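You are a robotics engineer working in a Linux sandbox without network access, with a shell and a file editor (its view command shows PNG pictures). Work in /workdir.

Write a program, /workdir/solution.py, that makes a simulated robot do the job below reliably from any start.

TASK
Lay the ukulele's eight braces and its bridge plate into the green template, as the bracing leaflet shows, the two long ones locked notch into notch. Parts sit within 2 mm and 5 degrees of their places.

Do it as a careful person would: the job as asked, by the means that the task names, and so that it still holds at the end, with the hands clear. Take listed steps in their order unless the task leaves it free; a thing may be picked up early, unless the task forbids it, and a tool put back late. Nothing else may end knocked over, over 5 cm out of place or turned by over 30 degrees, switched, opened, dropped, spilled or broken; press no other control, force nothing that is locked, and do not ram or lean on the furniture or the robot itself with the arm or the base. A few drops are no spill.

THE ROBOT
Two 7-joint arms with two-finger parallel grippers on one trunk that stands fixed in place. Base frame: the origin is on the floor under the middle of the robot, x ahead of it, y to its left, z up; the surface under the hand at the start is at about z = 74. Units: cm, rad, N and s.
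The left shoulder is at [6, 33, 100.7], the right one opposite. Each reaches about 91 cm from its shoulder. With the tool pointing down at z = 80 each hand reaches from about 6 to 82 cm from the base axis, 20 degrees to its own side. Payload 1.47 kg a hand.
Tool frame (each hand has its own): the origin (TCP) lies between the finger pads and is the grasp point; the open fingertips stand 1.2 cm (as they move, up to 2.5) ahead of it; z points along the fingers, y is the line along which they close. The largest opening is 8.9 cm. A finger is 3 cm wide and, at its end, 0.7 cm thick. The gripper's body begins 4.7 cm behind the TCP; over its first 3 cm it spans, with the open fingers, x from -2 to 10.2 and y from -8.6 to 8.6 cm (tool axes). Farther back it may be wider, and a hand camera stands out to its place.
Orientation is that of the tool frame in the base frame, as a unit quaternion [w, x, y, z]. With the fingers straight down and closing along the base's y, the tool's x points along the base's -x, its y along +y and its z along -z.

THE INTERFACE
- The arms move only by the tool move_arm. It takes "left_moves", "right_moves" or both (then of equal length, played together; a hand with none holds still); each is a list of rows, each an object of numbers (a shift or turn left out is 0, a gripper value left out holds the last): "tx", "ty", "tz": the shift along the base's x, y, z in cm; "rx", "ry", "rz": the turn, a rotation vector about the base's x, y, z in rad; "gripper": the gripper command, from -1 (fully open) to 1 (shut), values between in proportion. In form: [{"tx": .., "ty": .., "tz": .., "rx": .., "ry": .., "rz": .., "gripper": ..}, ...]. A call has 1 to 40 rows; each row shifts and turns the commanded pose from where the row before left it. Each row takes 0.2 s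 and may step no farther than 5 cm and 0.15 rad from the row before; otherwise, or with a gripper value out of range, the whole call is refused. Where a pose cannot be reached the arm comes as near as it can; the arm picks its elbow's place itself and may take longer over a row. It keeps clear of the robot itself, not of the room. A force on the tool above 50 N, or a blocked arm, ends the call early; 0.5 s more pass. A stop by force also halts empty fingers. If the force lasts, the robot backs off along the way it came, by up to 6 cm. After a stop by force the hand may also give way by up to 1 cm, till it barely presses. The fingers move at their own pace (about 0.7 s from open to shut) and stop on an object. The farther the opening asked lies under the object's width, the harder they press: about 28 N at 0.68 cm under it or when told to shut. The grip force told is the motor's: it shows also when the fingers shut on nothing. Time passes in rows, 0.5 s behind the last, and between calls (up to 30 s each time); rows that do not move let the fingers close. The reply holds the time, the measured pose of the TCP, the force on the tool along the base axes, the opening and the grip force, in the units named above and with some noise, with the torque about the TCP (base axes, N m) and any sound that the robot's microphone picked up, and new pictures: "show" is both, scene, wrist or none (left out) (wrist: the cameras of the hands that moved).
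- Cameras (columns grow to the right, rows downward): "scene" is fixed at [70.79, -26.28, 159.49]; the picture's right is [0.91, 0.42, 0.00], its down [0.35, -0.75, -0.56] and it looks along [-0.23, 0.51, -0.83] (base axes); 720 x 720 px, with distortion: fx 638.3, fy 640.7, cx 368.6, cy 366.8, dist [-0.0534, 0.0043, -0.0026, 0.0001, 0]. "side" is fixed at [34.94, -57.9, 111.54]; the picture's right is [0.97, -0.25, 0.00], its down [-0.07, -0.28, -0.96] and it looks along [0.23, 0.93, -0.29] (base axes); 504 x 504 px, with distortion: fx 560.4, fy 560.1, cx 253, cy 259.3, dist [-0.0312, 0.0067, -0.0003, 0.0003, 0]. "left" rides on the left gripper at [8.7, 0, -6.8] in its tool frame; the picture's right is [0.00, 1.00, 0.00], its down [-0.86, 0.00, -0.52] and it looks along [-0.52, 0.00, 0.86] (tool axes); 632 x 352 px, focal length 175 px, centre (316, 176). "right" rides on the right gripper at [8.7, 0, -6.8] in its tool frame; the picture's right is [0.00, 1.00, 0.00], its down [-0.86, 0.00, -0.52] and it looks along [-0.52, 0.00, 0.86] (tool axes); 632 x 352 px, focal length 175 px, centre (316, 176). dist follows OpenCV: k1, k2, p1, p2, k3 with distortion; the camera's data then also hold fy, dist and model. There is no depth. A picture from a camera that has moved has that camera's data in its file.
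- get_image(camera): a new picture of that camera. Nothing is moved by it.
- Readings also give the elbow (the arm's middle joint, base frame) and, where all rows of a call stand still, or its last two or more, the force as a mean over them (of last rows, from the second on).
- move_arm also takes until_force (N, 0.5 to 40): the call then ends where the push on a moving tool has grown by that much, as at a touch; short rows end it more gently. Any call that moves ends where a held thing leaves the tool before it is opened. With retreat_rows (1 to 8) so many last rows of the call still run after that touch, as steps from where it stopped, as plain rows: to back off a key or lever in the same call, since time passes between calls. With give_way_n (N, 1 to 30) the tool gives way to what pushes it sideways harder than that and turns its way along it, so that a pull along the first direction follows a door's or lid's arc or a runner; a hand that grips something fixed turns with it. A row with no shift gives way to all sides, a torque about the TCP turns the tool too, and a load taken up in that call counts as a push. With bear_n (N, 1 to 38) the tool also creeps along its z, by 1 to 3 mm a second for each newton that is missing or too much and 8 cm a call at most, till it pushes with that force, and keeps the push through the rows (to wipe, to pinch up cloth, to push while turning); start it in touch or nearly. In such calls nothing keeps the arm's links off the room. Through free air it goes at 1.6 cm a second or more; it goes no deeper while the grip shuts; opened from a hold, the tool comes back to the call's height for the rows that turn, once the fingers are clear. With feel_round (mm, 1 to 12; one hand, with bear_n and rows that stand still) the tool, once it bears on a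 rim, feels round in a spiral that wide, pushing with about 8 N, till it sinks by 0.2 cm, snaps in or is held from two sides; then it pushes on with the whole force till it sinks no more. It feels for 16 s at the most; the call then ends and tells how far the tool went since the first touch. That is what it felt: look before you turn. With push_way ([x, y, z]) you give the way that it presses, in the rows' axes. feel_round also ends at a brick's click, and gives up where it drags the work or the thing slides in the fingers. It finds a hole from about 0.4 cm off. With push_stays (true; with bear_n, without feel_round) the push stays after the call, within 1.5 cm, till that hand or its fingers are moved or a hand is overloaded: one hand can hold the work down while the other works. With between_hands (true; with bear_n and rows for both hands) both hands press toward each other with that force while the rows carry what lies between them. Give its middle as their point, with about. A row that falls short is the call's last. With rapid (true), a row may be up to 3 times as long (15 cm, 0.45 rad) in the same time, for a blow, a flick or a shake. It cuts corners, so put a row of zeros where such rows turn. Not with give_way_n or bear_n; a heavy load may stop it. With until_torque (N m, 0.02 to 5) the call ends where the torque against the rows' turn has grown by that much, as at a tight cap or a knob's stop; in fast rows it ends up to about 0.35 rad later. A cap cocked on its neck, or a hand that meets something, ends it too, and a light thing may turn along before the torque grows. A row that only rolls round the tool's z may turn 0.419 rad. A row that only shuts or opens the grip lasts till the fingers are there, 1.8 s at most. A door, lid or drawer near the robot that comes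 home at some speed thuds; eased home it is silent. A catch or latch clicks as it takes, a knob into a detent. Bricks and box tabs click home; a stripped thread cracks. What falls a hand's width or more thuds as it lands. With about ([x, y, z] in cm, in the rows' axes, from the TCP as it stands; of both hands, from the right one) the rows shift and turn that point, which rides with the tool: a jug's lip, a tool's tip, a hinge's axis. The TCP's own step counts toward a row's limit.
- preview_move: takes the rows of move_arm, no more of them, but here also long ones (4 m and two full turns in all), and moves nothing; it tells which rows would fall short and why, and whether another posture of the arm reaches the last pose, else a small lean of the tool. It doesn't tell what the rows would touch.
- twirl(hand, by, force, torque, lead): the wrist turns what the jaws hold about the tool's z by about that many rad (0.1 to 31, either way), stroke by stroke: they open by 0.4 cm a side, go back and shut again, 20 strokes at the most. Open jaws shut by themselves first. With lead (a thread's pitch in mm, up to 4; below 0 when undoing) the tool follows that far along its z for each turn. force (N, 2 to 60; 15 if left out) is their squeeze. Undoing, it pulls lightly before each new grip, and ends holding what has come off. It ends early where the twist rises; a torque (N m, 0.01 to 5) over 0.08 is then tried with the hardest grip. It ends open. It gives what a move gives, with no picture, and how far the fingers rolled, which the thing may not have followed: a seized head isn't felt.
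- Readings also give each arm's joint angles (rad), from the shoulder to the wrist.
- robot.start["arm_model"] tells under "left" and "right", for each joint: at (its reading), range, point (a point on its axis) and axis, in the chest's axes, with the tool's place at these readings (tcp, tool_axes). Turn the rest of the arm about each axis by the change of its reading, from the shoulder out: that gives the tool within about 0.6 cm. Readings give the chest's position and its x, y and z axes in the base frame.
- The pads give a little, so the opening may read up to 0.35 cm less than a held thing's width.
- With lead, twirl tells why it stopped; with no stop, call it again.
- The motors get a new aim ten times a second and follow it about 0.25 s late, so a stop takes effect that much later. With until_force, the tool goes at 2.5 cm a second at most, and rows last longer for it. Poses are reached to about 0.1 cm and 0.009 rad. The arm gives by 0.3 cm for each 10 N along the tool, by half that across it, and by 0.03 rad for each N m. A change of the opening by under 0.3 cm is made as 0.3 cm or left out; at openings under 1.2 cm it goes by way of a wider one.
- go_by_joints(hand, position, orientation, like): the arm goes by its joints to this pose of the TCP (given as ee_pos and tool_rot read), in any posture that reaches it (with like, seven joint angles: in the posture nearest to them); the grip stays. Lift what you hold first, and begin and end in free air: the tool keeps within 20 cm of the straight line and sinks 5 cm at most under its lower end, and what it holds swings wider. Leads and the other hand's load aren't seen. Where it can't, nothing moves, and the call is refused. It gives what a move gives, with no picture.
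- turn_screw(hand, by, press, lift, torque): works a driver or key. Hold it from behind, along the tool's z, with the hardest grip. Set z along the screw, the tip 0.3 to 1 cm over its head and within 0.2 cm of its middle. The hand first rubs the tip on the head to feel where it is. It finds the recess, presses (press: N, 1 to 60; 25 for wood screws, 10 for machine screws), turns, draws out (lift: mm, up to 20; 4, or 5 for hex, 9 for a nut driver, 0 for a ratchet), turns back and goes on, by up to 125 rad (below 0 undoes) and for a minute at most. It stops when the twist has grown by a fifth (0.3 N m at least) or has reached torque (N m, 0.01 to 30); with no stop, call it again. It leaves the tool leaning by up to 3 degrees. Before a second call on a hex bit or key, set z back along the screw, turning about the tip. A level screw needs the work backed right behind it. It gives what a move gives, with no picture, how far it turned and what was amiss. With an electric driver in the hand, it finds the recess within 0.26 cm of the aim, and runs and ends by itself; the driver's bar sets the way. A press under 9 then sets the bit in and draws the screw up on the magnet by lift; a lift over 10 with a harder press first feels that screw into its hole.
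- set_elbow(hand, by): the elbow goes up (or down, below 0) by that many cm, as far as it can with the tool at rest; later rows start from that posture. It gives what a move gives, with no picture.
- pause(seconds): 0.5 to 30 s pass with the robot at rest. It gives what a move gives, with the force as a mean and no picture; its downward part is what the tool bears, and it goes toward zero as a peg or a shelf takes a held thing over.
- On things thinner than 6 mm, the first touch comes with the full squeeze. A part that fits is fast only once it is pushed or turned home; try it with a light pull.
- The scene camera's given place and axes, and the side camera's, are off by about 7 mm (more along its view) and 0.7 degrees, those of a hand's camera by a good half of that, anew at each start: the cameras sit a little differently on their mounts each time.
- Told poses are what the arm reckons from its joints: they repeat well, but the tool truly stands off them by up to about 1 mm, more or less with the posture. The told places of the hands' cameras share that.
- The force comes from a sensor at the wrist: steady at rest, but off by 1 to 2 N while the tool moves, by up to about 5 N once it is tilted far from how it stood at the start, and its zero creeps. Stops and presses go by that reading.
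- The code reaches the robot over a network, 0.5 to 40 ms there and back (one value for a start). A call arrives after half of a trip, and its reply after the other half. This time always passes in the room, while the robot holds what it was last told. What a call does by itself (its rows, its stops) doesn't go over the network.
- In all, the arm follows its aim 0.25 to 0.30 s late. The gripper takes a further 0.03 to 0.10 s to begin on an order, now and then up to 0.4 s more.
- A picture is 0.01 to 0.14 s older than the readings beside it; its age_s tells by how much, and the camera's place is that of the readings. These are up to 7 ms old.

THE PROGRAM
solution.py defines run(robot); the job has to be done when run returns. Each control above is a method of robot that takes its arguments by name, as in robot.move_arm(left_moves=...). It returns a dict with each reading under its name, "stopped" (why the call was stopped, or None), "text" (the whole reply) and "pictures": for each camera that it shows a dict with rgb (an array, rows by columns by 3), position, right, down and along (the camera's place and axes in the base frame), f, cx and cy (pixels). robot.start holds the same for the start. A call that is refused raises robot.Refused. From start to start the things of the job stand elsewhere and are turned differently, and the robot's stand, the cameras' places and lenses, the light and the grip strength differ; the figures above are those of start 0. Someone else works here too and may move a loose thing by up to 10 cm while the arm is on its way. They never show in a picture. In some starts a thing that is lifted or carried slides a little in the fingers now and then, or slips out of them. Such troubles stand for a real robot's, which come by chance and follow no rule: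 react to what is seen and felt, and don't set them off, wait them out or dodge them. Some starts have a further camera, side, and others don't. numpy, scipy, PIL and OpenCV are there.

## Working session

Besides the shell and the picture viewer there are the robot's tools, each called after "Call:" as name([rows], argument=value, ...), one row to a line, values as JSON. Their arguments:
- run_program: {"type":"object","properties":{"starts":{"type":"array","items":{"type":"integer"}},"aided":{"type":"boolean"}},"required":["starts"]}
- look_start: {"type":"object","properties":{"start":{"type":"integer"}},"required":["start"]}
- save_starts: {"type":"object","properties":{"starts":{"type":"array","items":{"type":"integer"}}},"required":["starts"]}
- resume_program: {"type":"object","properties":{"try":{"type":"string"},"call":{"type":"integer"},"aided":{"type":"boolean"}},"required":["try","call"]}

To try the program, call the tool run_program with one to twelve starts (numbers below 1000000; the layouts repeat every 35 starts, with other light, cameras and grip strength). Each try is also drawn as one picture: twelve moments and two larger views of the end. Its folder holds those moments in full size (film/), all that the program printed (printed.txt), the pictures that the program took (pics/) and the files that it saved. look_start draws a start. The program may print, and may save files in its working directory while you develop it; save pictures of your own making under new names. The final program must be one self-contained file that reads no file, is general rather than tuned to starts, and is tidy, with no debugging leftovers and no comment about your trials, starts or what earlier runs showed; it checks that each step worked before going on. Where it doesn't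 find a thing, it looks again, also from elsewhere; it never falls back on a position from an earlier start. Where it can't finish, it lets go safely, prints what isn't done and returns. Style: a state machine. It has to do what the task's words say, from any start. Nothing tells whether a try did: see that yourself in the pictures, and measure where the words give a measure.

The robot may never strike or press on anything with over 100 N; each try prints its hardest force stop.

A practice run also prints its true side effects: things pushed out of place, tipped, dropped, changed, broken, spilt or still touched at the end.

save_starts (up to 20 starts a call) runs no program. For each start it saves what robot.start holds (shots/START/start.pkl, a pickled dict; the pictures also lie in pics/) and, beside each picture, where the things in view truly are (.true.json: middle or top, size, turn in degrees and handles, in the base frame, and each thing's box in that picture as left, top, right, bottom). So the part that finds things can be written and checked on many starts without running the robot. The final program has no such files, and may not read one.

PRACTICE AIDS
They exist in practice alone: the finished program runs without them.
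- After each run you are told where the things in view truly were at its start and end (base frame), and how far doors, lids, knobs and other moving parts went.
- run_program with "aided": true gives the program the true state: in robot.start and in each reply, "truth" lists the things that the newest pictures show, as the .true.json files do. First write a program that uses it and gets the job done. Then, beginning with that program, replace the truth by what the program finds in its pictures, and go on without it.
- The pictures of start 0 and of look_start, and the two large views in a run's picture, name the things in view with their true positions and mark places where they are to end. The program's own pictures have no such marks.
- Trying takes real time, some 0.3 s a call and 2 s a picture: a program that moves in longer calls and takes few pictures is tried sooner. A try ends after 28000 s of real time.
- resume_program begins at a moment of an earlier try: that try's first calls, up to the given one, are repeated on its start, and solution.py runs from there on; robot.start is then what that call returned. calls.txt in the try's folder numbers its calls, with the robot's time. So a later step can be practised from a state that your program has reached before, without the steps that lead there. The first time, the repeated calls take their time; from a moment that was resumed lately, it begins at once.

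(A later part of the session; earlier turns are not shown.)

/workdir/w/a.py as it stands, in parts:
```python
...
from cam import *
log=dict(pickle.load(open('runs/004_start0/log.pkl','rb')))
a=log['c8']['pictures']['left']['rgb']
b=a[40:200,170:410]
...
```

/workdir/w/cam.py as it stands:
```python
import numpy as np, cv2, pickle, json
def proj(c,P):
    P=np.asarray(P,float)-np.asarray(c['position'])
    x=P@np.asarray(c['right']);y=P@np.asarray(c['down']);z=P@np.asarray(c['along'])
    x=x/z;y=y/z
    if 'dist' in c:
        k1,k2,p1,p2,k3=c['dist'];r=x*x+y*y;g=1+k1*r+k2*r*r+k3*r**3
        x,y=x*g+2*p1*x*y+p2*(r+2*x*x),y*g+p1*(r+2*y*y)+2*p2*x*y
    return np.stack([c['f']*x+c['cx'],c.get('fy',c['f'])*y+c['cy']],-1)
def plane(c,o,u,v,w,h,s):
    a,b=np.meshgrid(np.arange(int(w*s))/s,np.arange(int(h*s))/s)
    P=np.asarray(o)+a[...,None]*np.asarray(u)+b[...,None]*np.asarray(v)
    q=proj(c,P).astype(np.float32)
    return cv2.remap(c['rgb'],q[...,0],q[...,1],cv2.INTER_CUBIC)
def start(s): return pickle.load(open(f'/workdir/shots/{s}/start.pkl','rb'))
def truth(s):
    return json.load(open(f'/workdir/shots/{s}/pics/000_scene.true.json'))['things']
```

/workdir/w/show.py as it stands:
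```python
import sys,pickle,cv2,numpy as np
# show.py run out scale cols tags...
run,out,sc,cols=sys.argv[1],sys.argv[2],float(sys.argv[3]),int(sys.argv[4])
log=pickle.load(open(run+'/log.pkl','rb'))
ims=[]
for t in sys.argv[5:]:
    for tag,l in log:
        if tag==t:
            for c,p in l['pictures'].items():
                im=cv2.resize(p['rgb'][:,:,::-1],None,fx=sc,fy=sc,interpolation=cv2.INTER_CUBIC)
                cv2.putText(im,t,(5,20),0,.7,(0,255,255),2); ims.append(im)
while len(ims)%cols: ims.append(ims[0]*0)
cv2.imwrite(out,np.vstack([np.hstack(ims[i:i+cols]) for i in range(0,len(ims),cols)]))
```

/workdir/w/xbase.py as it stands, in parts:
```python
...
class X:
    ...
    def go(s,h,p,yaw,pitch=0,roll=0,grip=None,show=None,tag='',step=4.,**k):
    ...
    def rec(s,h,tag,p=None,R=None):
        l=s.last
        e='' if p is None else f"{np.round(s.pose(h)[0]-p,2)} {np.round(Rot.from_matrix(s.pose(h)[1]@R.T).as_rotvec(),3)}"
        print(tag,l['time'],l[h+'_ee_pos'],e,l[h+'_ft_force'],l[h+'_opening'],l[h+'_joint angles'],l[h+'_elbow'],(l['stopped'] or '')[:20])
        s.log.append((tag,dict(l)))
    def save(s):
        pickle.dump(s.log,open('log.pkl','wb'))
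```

View /workdir/w/a.png

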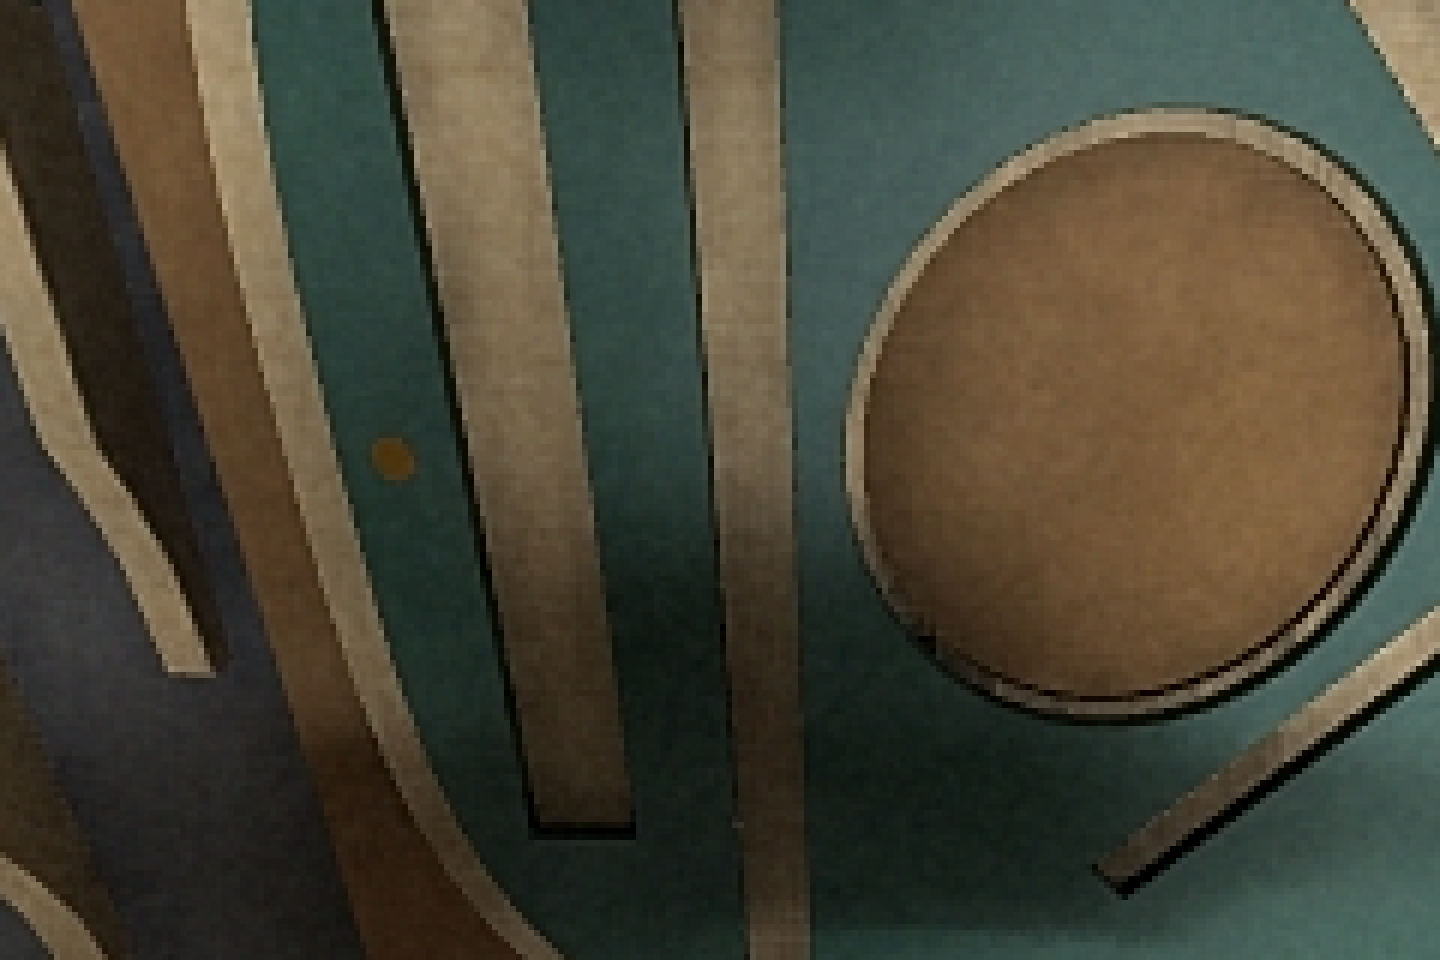

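```bash
cd /workdir; cat > w/ba.py <<'E'
import sys; sys.path.insert(0,'w')
from cam import *
from scipy.spatial.transform import Rotation as Rot
from scipy.optimize import least_squares
np.set_printoptions(linewidth=200,precision=4,suppress=True)
log=dict(pickle.load(open(sys.argv[1]+'/log.pkl','rb')))
pics=[log[k]['pictures']['left'] for k in log if k[0]=='c' and k[1:].isdigit()]
def rect(cx,cy,a,L,W):
    d=np.array([np.cos(a),np.sin(a)]);n=np.array([-d[1],d[0]]);c=np.array([cx,cy])
    return np.array([c-d*L/2-n*W/2,c+d*L/2-n*W/2,c+d*L/2+n*W/2,c-d*L/2+n*W/2])
r=np.radians
names=['low','up','neck','trans','long','short','f1','f2']
M0=np.array([[1.41,-1.41,r(-45),21.1,.8],[-1.41,-1.41,r(225),21.1,.8],[0,13.5,0,10.5,1.5],[0,10.9,0,15.9,1.0],[-.3,-10.85,r(-13.8),14.1,.7],[-.5,-14.3,r(-13.8),10.1,.7],[7.4,-3.8,r(45),3.7,.7],[-7.4,-3.8,r(-45),3.7,.7]])
P0=np.array([-4.4,-7.0,3.0,5.5]) # v_short v_long half_short half_long
def polys(m):
    out=[rect(*q) for q in m[:40].reshape(8,5)]
    a,b,c,d=m[40:44]
    out.append(np.array([[-d,b],[d,b],[c,a],[-c,a]]))
    return out
def inside(poly,p):
    e=np.roll(poly,-1,0)-poly; n=np.stack([e[:,1],-e[:,0]],1)/np.linalg.norm(e,axis=1)[:,None]
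    return -np.max(np.einsum('nkj,kj->nk',p[:,None]-poly,n),1)
def camof(c): return np.array(c['position']),np.stack([c['right'],c['down'],c['along']],1)
def orth(R):
    u,s,v=np.linalg.svd(R);return u@v
def pj(C,R,P,f=175.):
    q=(P-C)@R; return f*q[:,:2]/q[:,2:]+[315.5,175.5]
def edge_find(F,q,n,rng):
    t=np.arange(-rng-1,rng+1.01,.25); tg=np.stack([-n[:,1],n[:,0]],1)
    prof=0
    for s in (-1,0,1):
        p=(q[:,None]+t[None,:,None]*n[:,None]+s*tg[:,None]).astype(np.float32)
        prof=prof+cv2.remap(F,p[...,0],p[...,1],cv2.INTER_LINEAR)/3
    g=prof[:,:-4]-prof[:,4:]; tt=t[2:-2]
    k=np.argmax(g[:,2:-2],1)+2; i=np.arange(len(q))
    gm=g[i,k]
    w=np.clip(g-gm[:,None]*.4,0,None)*(abs(tt[None]-tt[k][:,None])<=1.5)
    off=(w*tt).sum(1)/(w.sum(1)+1e-9)
    return off,gm,prof.min(1)
m=np.r_[M0.ravel(),P0,0.4,0.]
T=np.array([61.92,25.6,76.26])
cams=[(camof(c)[0]-T,orth(camof(c)[1])) for c in pics]
def pts(m,k,j,t,fl):
    ps=np.array(polys(m)); a=ps[k,j]; b=ps[k,(j+1)%4]
    xy=a+(b-a)*t[:,None]; d=b-a; d/=np.linalg.norm(d,axis=1)[:,None]
    return np.c_[xy,-m[44]*fl],np.c_[d[:,1],-d[:,0],0*t]
def samples(m,C,R,pic,rng):
    ps=polys(m); K=[]
    for k,p in enumerate(ps):
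        for j in range(4):
            L=np.linalg.norm(p[(j+1)%4]-p[j]); n=max(3,int(L/.2))
            for t in (np.arange(n)+.5)/n: K.append((k,j,t))
    K=np.array(K);k=K[:,0].astype(int);j=K[:,1].astype(int);t=K[:,2]
    P,N=pts(m,k,j,t,0*t); fl=(np.sum((P-C)*N,1)>0)*1.
    P,N=pts(m,k,j,t,fl)
    q=pj(C,R,P); D=np.c_[-N[:,1],N[:,0],0*t]; tg=pj(C,R,P+.01*D)-q; tg/=np.linalg.norm(tg,axis=1)[:,None]
    n=np.stack([tg[:,1],-tg[:,0]],1); n*=np.sign(np.sum(n*(pj(C,R,P+.01*N)-q),1))[:,None]
    def seen(qq):
        ray=np.c_[(qq-[315.5,175.5])/175,np.ones(len(qq))]@R.T
        a=C+ray*((0-C[2])/ray[:,2:]); b=C+ray*((-m[44]-C[2])/ray[:,2:])
        def ins(p): return np.max([inside(pp,p[:,:2]) for pp in ps],0)>0
        return ins(a)&ins(b)
    ok=(((P-C)@R)[:,2]>1)&(q[:,0]>5)&(q[:,0]<626)&(q[:,1]>5)&(q[:,1]<310)
    for s in (-2,2): ok&=seen(q-n*.7+s*tg)&seen(q-n*2.5+s*tg)&~seen(q+n*1+s*tg)
    ok&=~((q[:,1]>205)&(abs(abs(q[:,0]-316)-85-(q[:,1]-205)*.4)<25+(q[:,1]-205)*.5))
    F=pic['rgb'][...,0].astype(np.float32)
    off,g,mn=edge_find(F,q,n,rng); ok&=g>12
    return k[ok],j[ok],t[ok],fl[ok],(q+off[:,None]*n)[ok],n[ok]
def res(m,C,R,S):
    k,j,t,fl,q,n=S
    return np.sum((pj(C,R,pts(m,k,j,t,fl)[0])-q)*n,1)+m[45]
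def upd(cam,x): return cam[0]+x[:3],cam[1]@Rot.from_rotvec(x[3:]).as_matrix()
for it,rng in enumerate([8,6,4,3,2,2,1.5,1.5]):
    S=[samples(m,*cams[i],pics[i],rng) for i in range(len(pics))]
    if it<2:
        for i in range(len(pics)):
            x=least_squares(lambda x:np.r_[res(m,*upd(cams[i],x),S[i]),x[:3],x[3:]*50],np.zeros(6),loss='soft_l1',f_scale=.5).x; cams[i]=upd(cams[i],x)
        continue
    def f(x):
        mm=m+x[:46]
        o=[res(mm,*upd(cams[i],x[46+6*i:52+6*i]),S[i]) for i in range(len(pics))]
        ml=mm[:40].reshape(8,5)
        # gauge: crossing at origin, transverse along u, scale from lengths later
        g=[ml[3,2],ml[0,0]*np.sin(ml[0,2])-ml[0,1]*np.cos(ml[0,2]),ml[1,0]*np.sin(ml[1,2])-ml[1,1]*np.cos(ml[1,2]),(ml[0,3]-ml[0,4]+ml[1,3]-ml[1,4])-2*20.3]
        return np.concatenate(o+[np.array(g)*1e3])
    x=np.zeros(46+6*len(pics))
    for _ in range(3):
        r0=f(x); J=np.stack([(f(x+1e-5*e)-r0)/1e-5 for e in np.eye(len(x))],1)
        w=1/(1+(r0/.3)**2); w[-4:]=1
        x-=np.linalg.solve(J.T@(J*w[:,None]),J.T@(w*r0))
    r0=f(x); m=m+x[:46]; cams=[upd(cams[i],x[46+6*i:52+6*i]) for i in range(len(pics))]
    print(it,len(r0),np.median(abs(r0))*1.48)
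ml=m[:40].reshape(8,5).copy(); ml[:,2]=np.degrees(ml[:,2])
for n,q in zip(names,ml): print(n,q)
print(m[40:])
# hand-eye
def he(x,i):
    C,R=camof(pics[i]);R=orth(R)
    C2=C+R@x[:3];R2=R@Rot.from_rotvec(x[3:6]).as_matrix()
    RT=Rot.from_rotvec(x[9:12]).as_matrix()
    Cm=T+x[6:9]+RT@cams[i][0]*(1+x[12]);Rm=RT@cams[i][1]
    return np.r_[C2-Cm,Rot.from_matrix(R2@Rm.T).as_rotvec()*20]
s=least_squares(lambda x:np.concatenate([he(x,i) for i in range(len(pics))]),np.zeros(13))
print(s.x)
for i in range(len(pics)): e=he(s.x,i); print(i,e[:3],e[3:]/20,len(S[i][0]),pics[i]['age_s'])
pickle.dump((m,cams,s.x),open('w/ba.pkl','wb'))
E
time python3 w/ba.py runs/004_start0
```

```text
2 12156 0.11084591351466831
3 12503 0.10929357110419718
4 12500 0.10939707485094073
5 12500 0.10945827729693167
6 12499 0.10927973045896416
7 12500 0.10936748617379011
low [  1.4102  -1.4101 -44.9988  21.0911   0.7938]
up [ -1.4155  -1.4164 225.0173  21.0986   0.7959]
neck [-0.005  13.6599  0.0145 10.5169  1.4867]
trans [-0.0007 10.9681  0.0033 15.8993  0.9873]
long [ -0.4046 -10.9772 -13.9766  14.1072   0.6932]
short [ -0.6024 -14.3728 -13.9799  10.1251   0.6888]
f1 [ 7.4325 -3.7885 45.1126  3.733   0.6941]
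f2 [ -7.4409  -3.7902 -44.9985   3.7278   0.6925]
[-4.5355 -7.0372  3.0178  5.5106  0.3224 -0.0355]
[-0.1547 -0.049  -0.4454  0.0035  0.0018  0.0014 -0.0166  0.0468  0.0726 -0.0008  0.0014 -0.0036  0.0021]
0 [0.0267 0.0092 0.0428] [0.0006 0.0014 0.0012] 898 0.109
1 [-0.0229 -0.0302 -0.0035] [ 0.0011 -0.0007  0.    ] 811 0.134
2 [0.0051 0.0189 0.008 ] [-0.     -0.0012  0.0014] 648 0.126
3 [-0.0299 -0.0135  0.0464] [ 0.0008 -0.0005 -0.    ] 685 0.125
4 [-0.0005 -0.0339 -0.0301] [-0.001  -0.0003 -0.0011] 615 0.14
5 [-0.0145  0.0464 -0.0803] [-0.0026  0.001   0.0008] 886 0.132
6 [-0.0057  0.011   0.0235] [-0.0001 -0.0006  0.0014] 680 0.123
7 [ 0.0459  0.0444 -0.0028] [-0.0005  0.0004  0.0012] 1024 0.115
8 [ 0.0464 -0.0219  0.0889] [ 0.0009 -0.0007  0.0008] 683 0.12
9 [-0.0295 -0.0615 -0.0371] [ 0.0011  0.001  -0.0057] 708 0.112
10 [ 0.0115 -0.0072 -0.0142] [-0.0004  0.0007  0.0003] 1031 0.137
11 [ 0.0247  0.0064 -0.0207] [0.0004 0.0007 0.0009] 764 0.129
12 [-0.0661  0.0313  0.0346] [-0.0019 -0.0009 -0.003 ] 848 0.12
13 [-0.0259  0.0181  0.0134] [-0.0028 -0.0011  0.0002] 372 0.109
14 [ 0.0252  0.0173 -0.0406] [ 0.0004  0.0002 -0.0002] 1027 0.125
15 [ 0.0096 -0.0347 -0.0282] [ 0.0013 -0.0004  0.0023] 816 0.116
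real	0m12.369s
user	0m14.275s
sys	0m0.184s
```

```bash
cd /workdir; cat w/xbase.py > solution.py; cat >> solution.py <<'E'
def run(robot):
    x=X(robot)
    try:
        L='left';R='right'
        x.go(L,[50,35,100],-45,tag='a')
        x.go(R,[42,-20,90],-104,grip=.55,tag='a')
        x.log.append(('side1',robot.get_image(camera='side')))
        x.go(R,[42,-20,90],-104,grip=-1,tag='a');robot.pause(seconds=1)
        x.log.append(('side2',robot.get_image(camera='side')))
        x.go(R,[42,-20,90],-14,grip=.55,tag='a')
        x.log.append(('side3',robot.get_image(camera='side')))
        x.go(R,[55.4,-1.1,82],-34,tag='a',grip=-1)
        x.go(R,[55.4,-1.1,78],-34,tag='ltb_a',show='wrist')
        x.go(R,[55.4,-1.1,82],-34,tag='a')
        x.go(R,[62,-5.4,82],0,tag='a')
        x.go(R,[62,-5.4,77.5],0,tag='fb_a',show='wrist')
        x.go(R,[62,-4.2,82],0,tag='a')
        x.go(R,[68,-4.2,79],0,tag='pl_a',show='wrist')
        x.go(R,[68,-4.2,83],0,tag='a')
        x.go(R,[68.6,-4.2,79],-88,tag='pl_b',show='wrist')
        x.go(R,[68.6,-4.2,83],-88,tag='a')
        x.go(R,[62,-4.2,81],-180,tag='pl_c',show='wrist')
        x.go(R,[55,-1,80],-214,tag='ltb_b',show='wrist')
        x.go(R,[58,-5,78],-180,tag='fb_b',show='wrist')
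        x.go(R,[58,-5,85],-180,tag='a')
        x.go(R,[45,-25,95],-90,tag='a')
        x.go(L,[38.3,18.7,82],-152,tag='a')
        x.go(L,[38.3,18.7,78],-152,tag='stb',show='wrist')
        x.go(L,[38.3,18.7,82],-332,tag='a')
        x.go(L,[38.3,18.7,78],-332,tag='stb2',show='wrist')
        x.go(L,[40,30,88],-150,tag='a')
        x.go(L,[40,47,82],-107,tag='a')
        x.go(L,[40,47,78],-107,tag='nb',show='wrist')
        x.go(L,[45,45,86],-287,tag='a')
        x.go(L,[40,49.5,78],-287,tag='nb2',show='wrist')
        x.go(L,[45,50,84],-270,tag='a')
        x.go(L,[50.7,54,79],-270,tag='lcb',show='wrist')
        x.go(L,[60.4,49,80],-270,tag='tb',show='wrist')
        x.go(L,[68,44,81],-270,tag='ucb0',show='wrist')
        x.go(L,[60,40,90],-90,tag='a')
        x.go(L,[68,44,81],-90,tag='ucb1',show='wrist')
        x.go(L,[68,41,84],-90,tag='ucb2',show='wrist')
        x.go(L,[59,46,80],-90,tag='tb2',show='wrist')
        x.go(L,[55,45,95],-90,20,tag='sv',show='wrist')
        x.go(L,[55,50,98],-180,20,tag='sv2',show='wrist')
        x.go(L,[69,45,85],-183,grip=.5,tag='a')
        x.go(L,[69,45,79.5],-183,tag='pre',show='wrist')
        x.go(L,[69,45,77.1],-183,tag='down',show='wrist',until_force=3)
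        x.last=robot.move_arm(left_moves=[{'gripper':1}],show='wrist'); x.rec(L,'shut')
        print(x.last['text'])
        x.go(L,[69,45,83],-183,tag='lift',show='wrist')
        x.go(L,[42,12,86],-180,tag='show',show='wrist')
        x.go(R,[42,5,80],-270,-35,tag='seeleft',show='wrist')
        x.go(R,[45,-25,95],-270,tag='a')
        x.go(L,[60.5,24.2,81],-135,tag='over',show='wrist')
        x.go(L,[69,45,83],-183,tag='a')
        x.go(L,[69,45,76.8],-183,tag='down2',until_force=3)
        x.last=robot.move_arm(left_moves=[{'gripper':.5}],show='wrist'); x.rec(L,'open')
        x.go(L,[69,45,85],-183,tag='a')
    finally:
        x.save()
E
```

```text
(no output)
```

Call:
run_program(starts=[0], aided=true)

```text
start 0: the program ran to its end; ended at 112 s after 55 calls; force stops 0; side effects: none; picture: runs/005_start0/film.png
truly, at the start (base frame, cm): lower cross brace middle [50.7, 55.6, 74.7], turned 7.0 degrees; upper cross brace middle [69.0, 45.0, 74.7], turned -3.0 degrees; transverse bar middle [60.4, 49.0, 74.8], turned 0.0 degrees; neck brace middle [40.0, 49.5, 74.4], turned -17.0 degrees; long tone bar middle [55.4, -1.1, 74.6], turned -124.0 degrees; short tone bar middle [38.3, 18.7, 74.6], turned 118.0 degrees; finger brace middle [62.7, -5.4, 74.5], turned 99.0 degrees; finger brace middle [63.7, 1.9, 74.5], turned 72.0 degrees; bridge plate middle [68.6, -4.2, 75.0], turned 2.0 degrees; white plug middle [52.0, -18.4, 74.5], turned 90.0 degrees; white plug middle [52.0, -22.6, 74.5], turned 90.0 degrees; plate rest middle [68.6, -4.2, 74.4], turned -88.0 degrees; white lead middle [62.0, -20.4, 74.2]; yellow plug middle [48.9, -31.9, 74.5], turned 0.0 degrees; yellow plug middle [53.1, -31.9, 74.5], turned 0.0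 degrees
truly, at the end (base frame, cm): lower cross brace middle [50.7, 55.6, 74.7], turned 7.0 degrees; upper cross brace middle [69.0, 45.0, 74.7], turned -3.0 degrees; transverse bar middle [60.4, 49.0, 74.8], turned 0.0 degrees; neck brace middle [40.0, 49.5, 74.4], turned -17.0 degrees; long tone bar middle [55.4, -1.1, 74.6], turned -124.0 degrees; short tone bar middle [38.3, 18.7, 74.6], turned 118.0 degrees; finger brace middle [62.7, -5.4, 74.5], turned 99.0 degrees; finger brace middle [63.7, 1.9, 74.5], turned 72.0 degrees; bridge plate middle [68.6, -4.2, 75.0], turned 2.0 degrees; white plug middle [52.0, -22.6, 74.5], turned 90.0 degrees; yellow plug middle [48.9, -31.9, 74.5], turned 0.0 degrees; white plug middle [52.0, -18.4, 74.5], turned 90.0 degrees; yellow plug middle [53.1, -31.9, 74.5], turned 0.0 degrees; yellow lead middle [51.1, -41.0, 74.2]; white lead middle [62.0, -20.4, 74.2]; bracing leaflet middle [86.8, 21.2, 87.3], turned -88.0 degrees
116.18] stopped in row 1 (le
shut 87.6 [69.02, 45.0, 78.12]  [0.0, 0.0, 0.2] 0.0 [0.15, 0.86, -0.471, 1.408, 0.428, 0.974, -0.476] [31.3, 31.59, 116.18] 
time: 87.6
left_ee_pos: [69.02, 45.0, 78.12]
left_tool_rot: [-0.001, 1.0, -0.028, -0.001]
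left_ft_force: [0.0, 0.0, 0.2]
left_mean force: [-0.12, -0.06, 0.41]
left_ft_torque: [0.01, -0.01, 0.0]
left_opening: 0.0
left_grasp_force: 22.3
left_joint angles: [0.15, 0.86, -0.471, 1.408, 0.428, 0.974, -0.476]
left_elbow: [31.3, 31.59, 116.18]
right_ee_pos: [44.96, -25.08, 95.02]
right_tool_rot: [-0.003, 0.708, 0.706, 0.001]
right_ft_force: [0.3, 0.1, 0.3]
right_mean force: [0.28, 0.14, 0.28]
right_ft_torque: [-0.02, 0.04, 0.0]
right_opening: 8.88
right_grasp_force: 0.0
right_joint angles: [0.869, -0.272, -0.63, 2.318, -0.176, 1.054, -1.222]
right_elbow: [5.91, -37.91, 130.11]
left joints allow a turn about the tool's z of: [3.142, -3.84]
chest position: [-0.01, -0.0, 100.69]
chest axes: [[1.0, 0.0, 0.0], [0.0, 1.0, 0.0], [0.0, 0.0, 1.0]]
lift 88.8 [69.04, 44.95, 83.01] [ 0.04 -0.05  0.01] [-0.006 -0.004 -0.004] [0.1, 0.0, 0.4] 0.0 [0.154, 0.785, -0.487, 1.391, 0.396, 1.061, -0.461] [30.1, 31.8, 118.1] 
show 91.8 [41.94, 11.95, 85.98] [-0.06 -0.05 -0.02] [0.008 0.    0.008] [0.1, 0.1, 0.3] 0.0 [0.894, -0.014, -0.361, 2.391, -0.016, 0.768, 0.55] [10.3, 30.72, 130.11] 
seeleft 97.9 [42.01, 4.9, 79.91] [ 0.01 -0.1  -0.09] [ 0.001  0.    -0.001] [0.5, 0.5, 0.5] 8.88 [0.988, 0.34, -0.269, 2.241, 1.382, 0.531, 1.098] [15.19, -21.59, 126.6] 
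a 101.2 [45.01, -24.91, 95.04] [0.01 0.09 0.04] [-0.001 -0.001 -0.   ] [0.2, 0.3, 0.2] 8.88 [0.792, -0.257, -0.552, 2.318, -0.157, 1.049, 1.906] [5.78, -37.21, 130.19] 
over 103.2 [60.61, 24.22, 80.94] [ 0.11  0.02 -0.06] [-0.006 -0.002 -0.006] [0.1, 0.3, 0.3] 0.0 [0.632, 0.536, -0.527, 1.876, 0.365, 0.822, 0.695] [22.79, 23.99, 123.59] 
a 105.9 [69.02, 44.85, 83.09] [ 0.02 -0.15  0.09] [ 0.002 -0.004  0.002] [-0.1, -0.2, 0.3] 0.0 [0.094, 0.759, -0.393, 1.401, 0.311, 1.038, -0.407] [29.8, 32.8, 118.6] 
down2 108.8 [68.97, 44.95, 77.95] [-0.03 -0.05  1.15] [-0.004  0.006  0.002] [-0.3, -0.1, 0.9] 0.0 [0.073, 0.84, -0.361, 1.41, 0.332, 0.956, -0.421] [31.19, 32.99, 116.61] stopped in row 2 (le
open 109.8 [69.01, 45.04, 78.11]  [-0.1, 0.9, 2.9] 2.21 [0.073, 0.838, -0.363, 1.412, 0.332, 0.956, -0.421] [31.09, 33.0, 116.7] 
a 111.5 [68.89, 45.08, 84.77] [-0.11  0.08 -0.23] [-0.    -0.002 -0.006] [0.1, -0.1, 0.4] 2.21 [0.08, 0.733, -0.38, 1.388, 0.288, 1.073, -0.407] [29.3, 33.1, 119.2]
```

```bash
cd /workdir; grep -E '^(pre|down|shut)' runs/005_start0/printed.txt; python3 w/show.py runs/005_start0 w/a.png 1.5 2 ltb_a fb_a pl_a pl_b stb nb lcb ucb1;  python3 w/show.py runs/005_start0 w/b.png 1.5 2 pre down shut seeleft sv sv2; python3 w/show.py runs/005_start0 w/c.png 1.2 3 side1 side2 side3
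```

```text
pre 85.0 [69.04, 44.92, 79.44] [ 0.04 -0.08 -0.06] [0.002 0.002 0.004] [0.1, -0.2, 0.2] 2.28 [0.159, 0.843, -0.483, 1.405, 0.422, 1.0, -0.464] [30.99, 31.52, 116.71] 
down 86.5 [69.03, 45.0, 78.13] [0.03 0.   1.03] [ 0.002  0.002 -0.004] [-0.6, 0.0, 1.1] 2.28 [0.15, 0.86, -0.471, 1.408, 0.428, 0.976, -0.476] [31.3, 31.59, 116.18] stopped in row 1 (le
shut 87.6 [69.02, 45.0, 78.12]  [0.0, 0.0, 0.2] 0.0 [0.15, 0.86, -0.471, 1.408, 0.428, 0.974, -0.476] [31.3, 31.59, 116.18] 
down2 108.8 [68.97, 44.95, 77.95] [-0.03 -0.05  1.15] [-0.004  0.006  0.002] [-0.3, -0.1, 0.9] 0.0 [0.073, 0.84, -0.361, 1.41, 0.332, 0.956, -0.421] [31.19, 32.99, 116.61] stopped in row 2 (le
```

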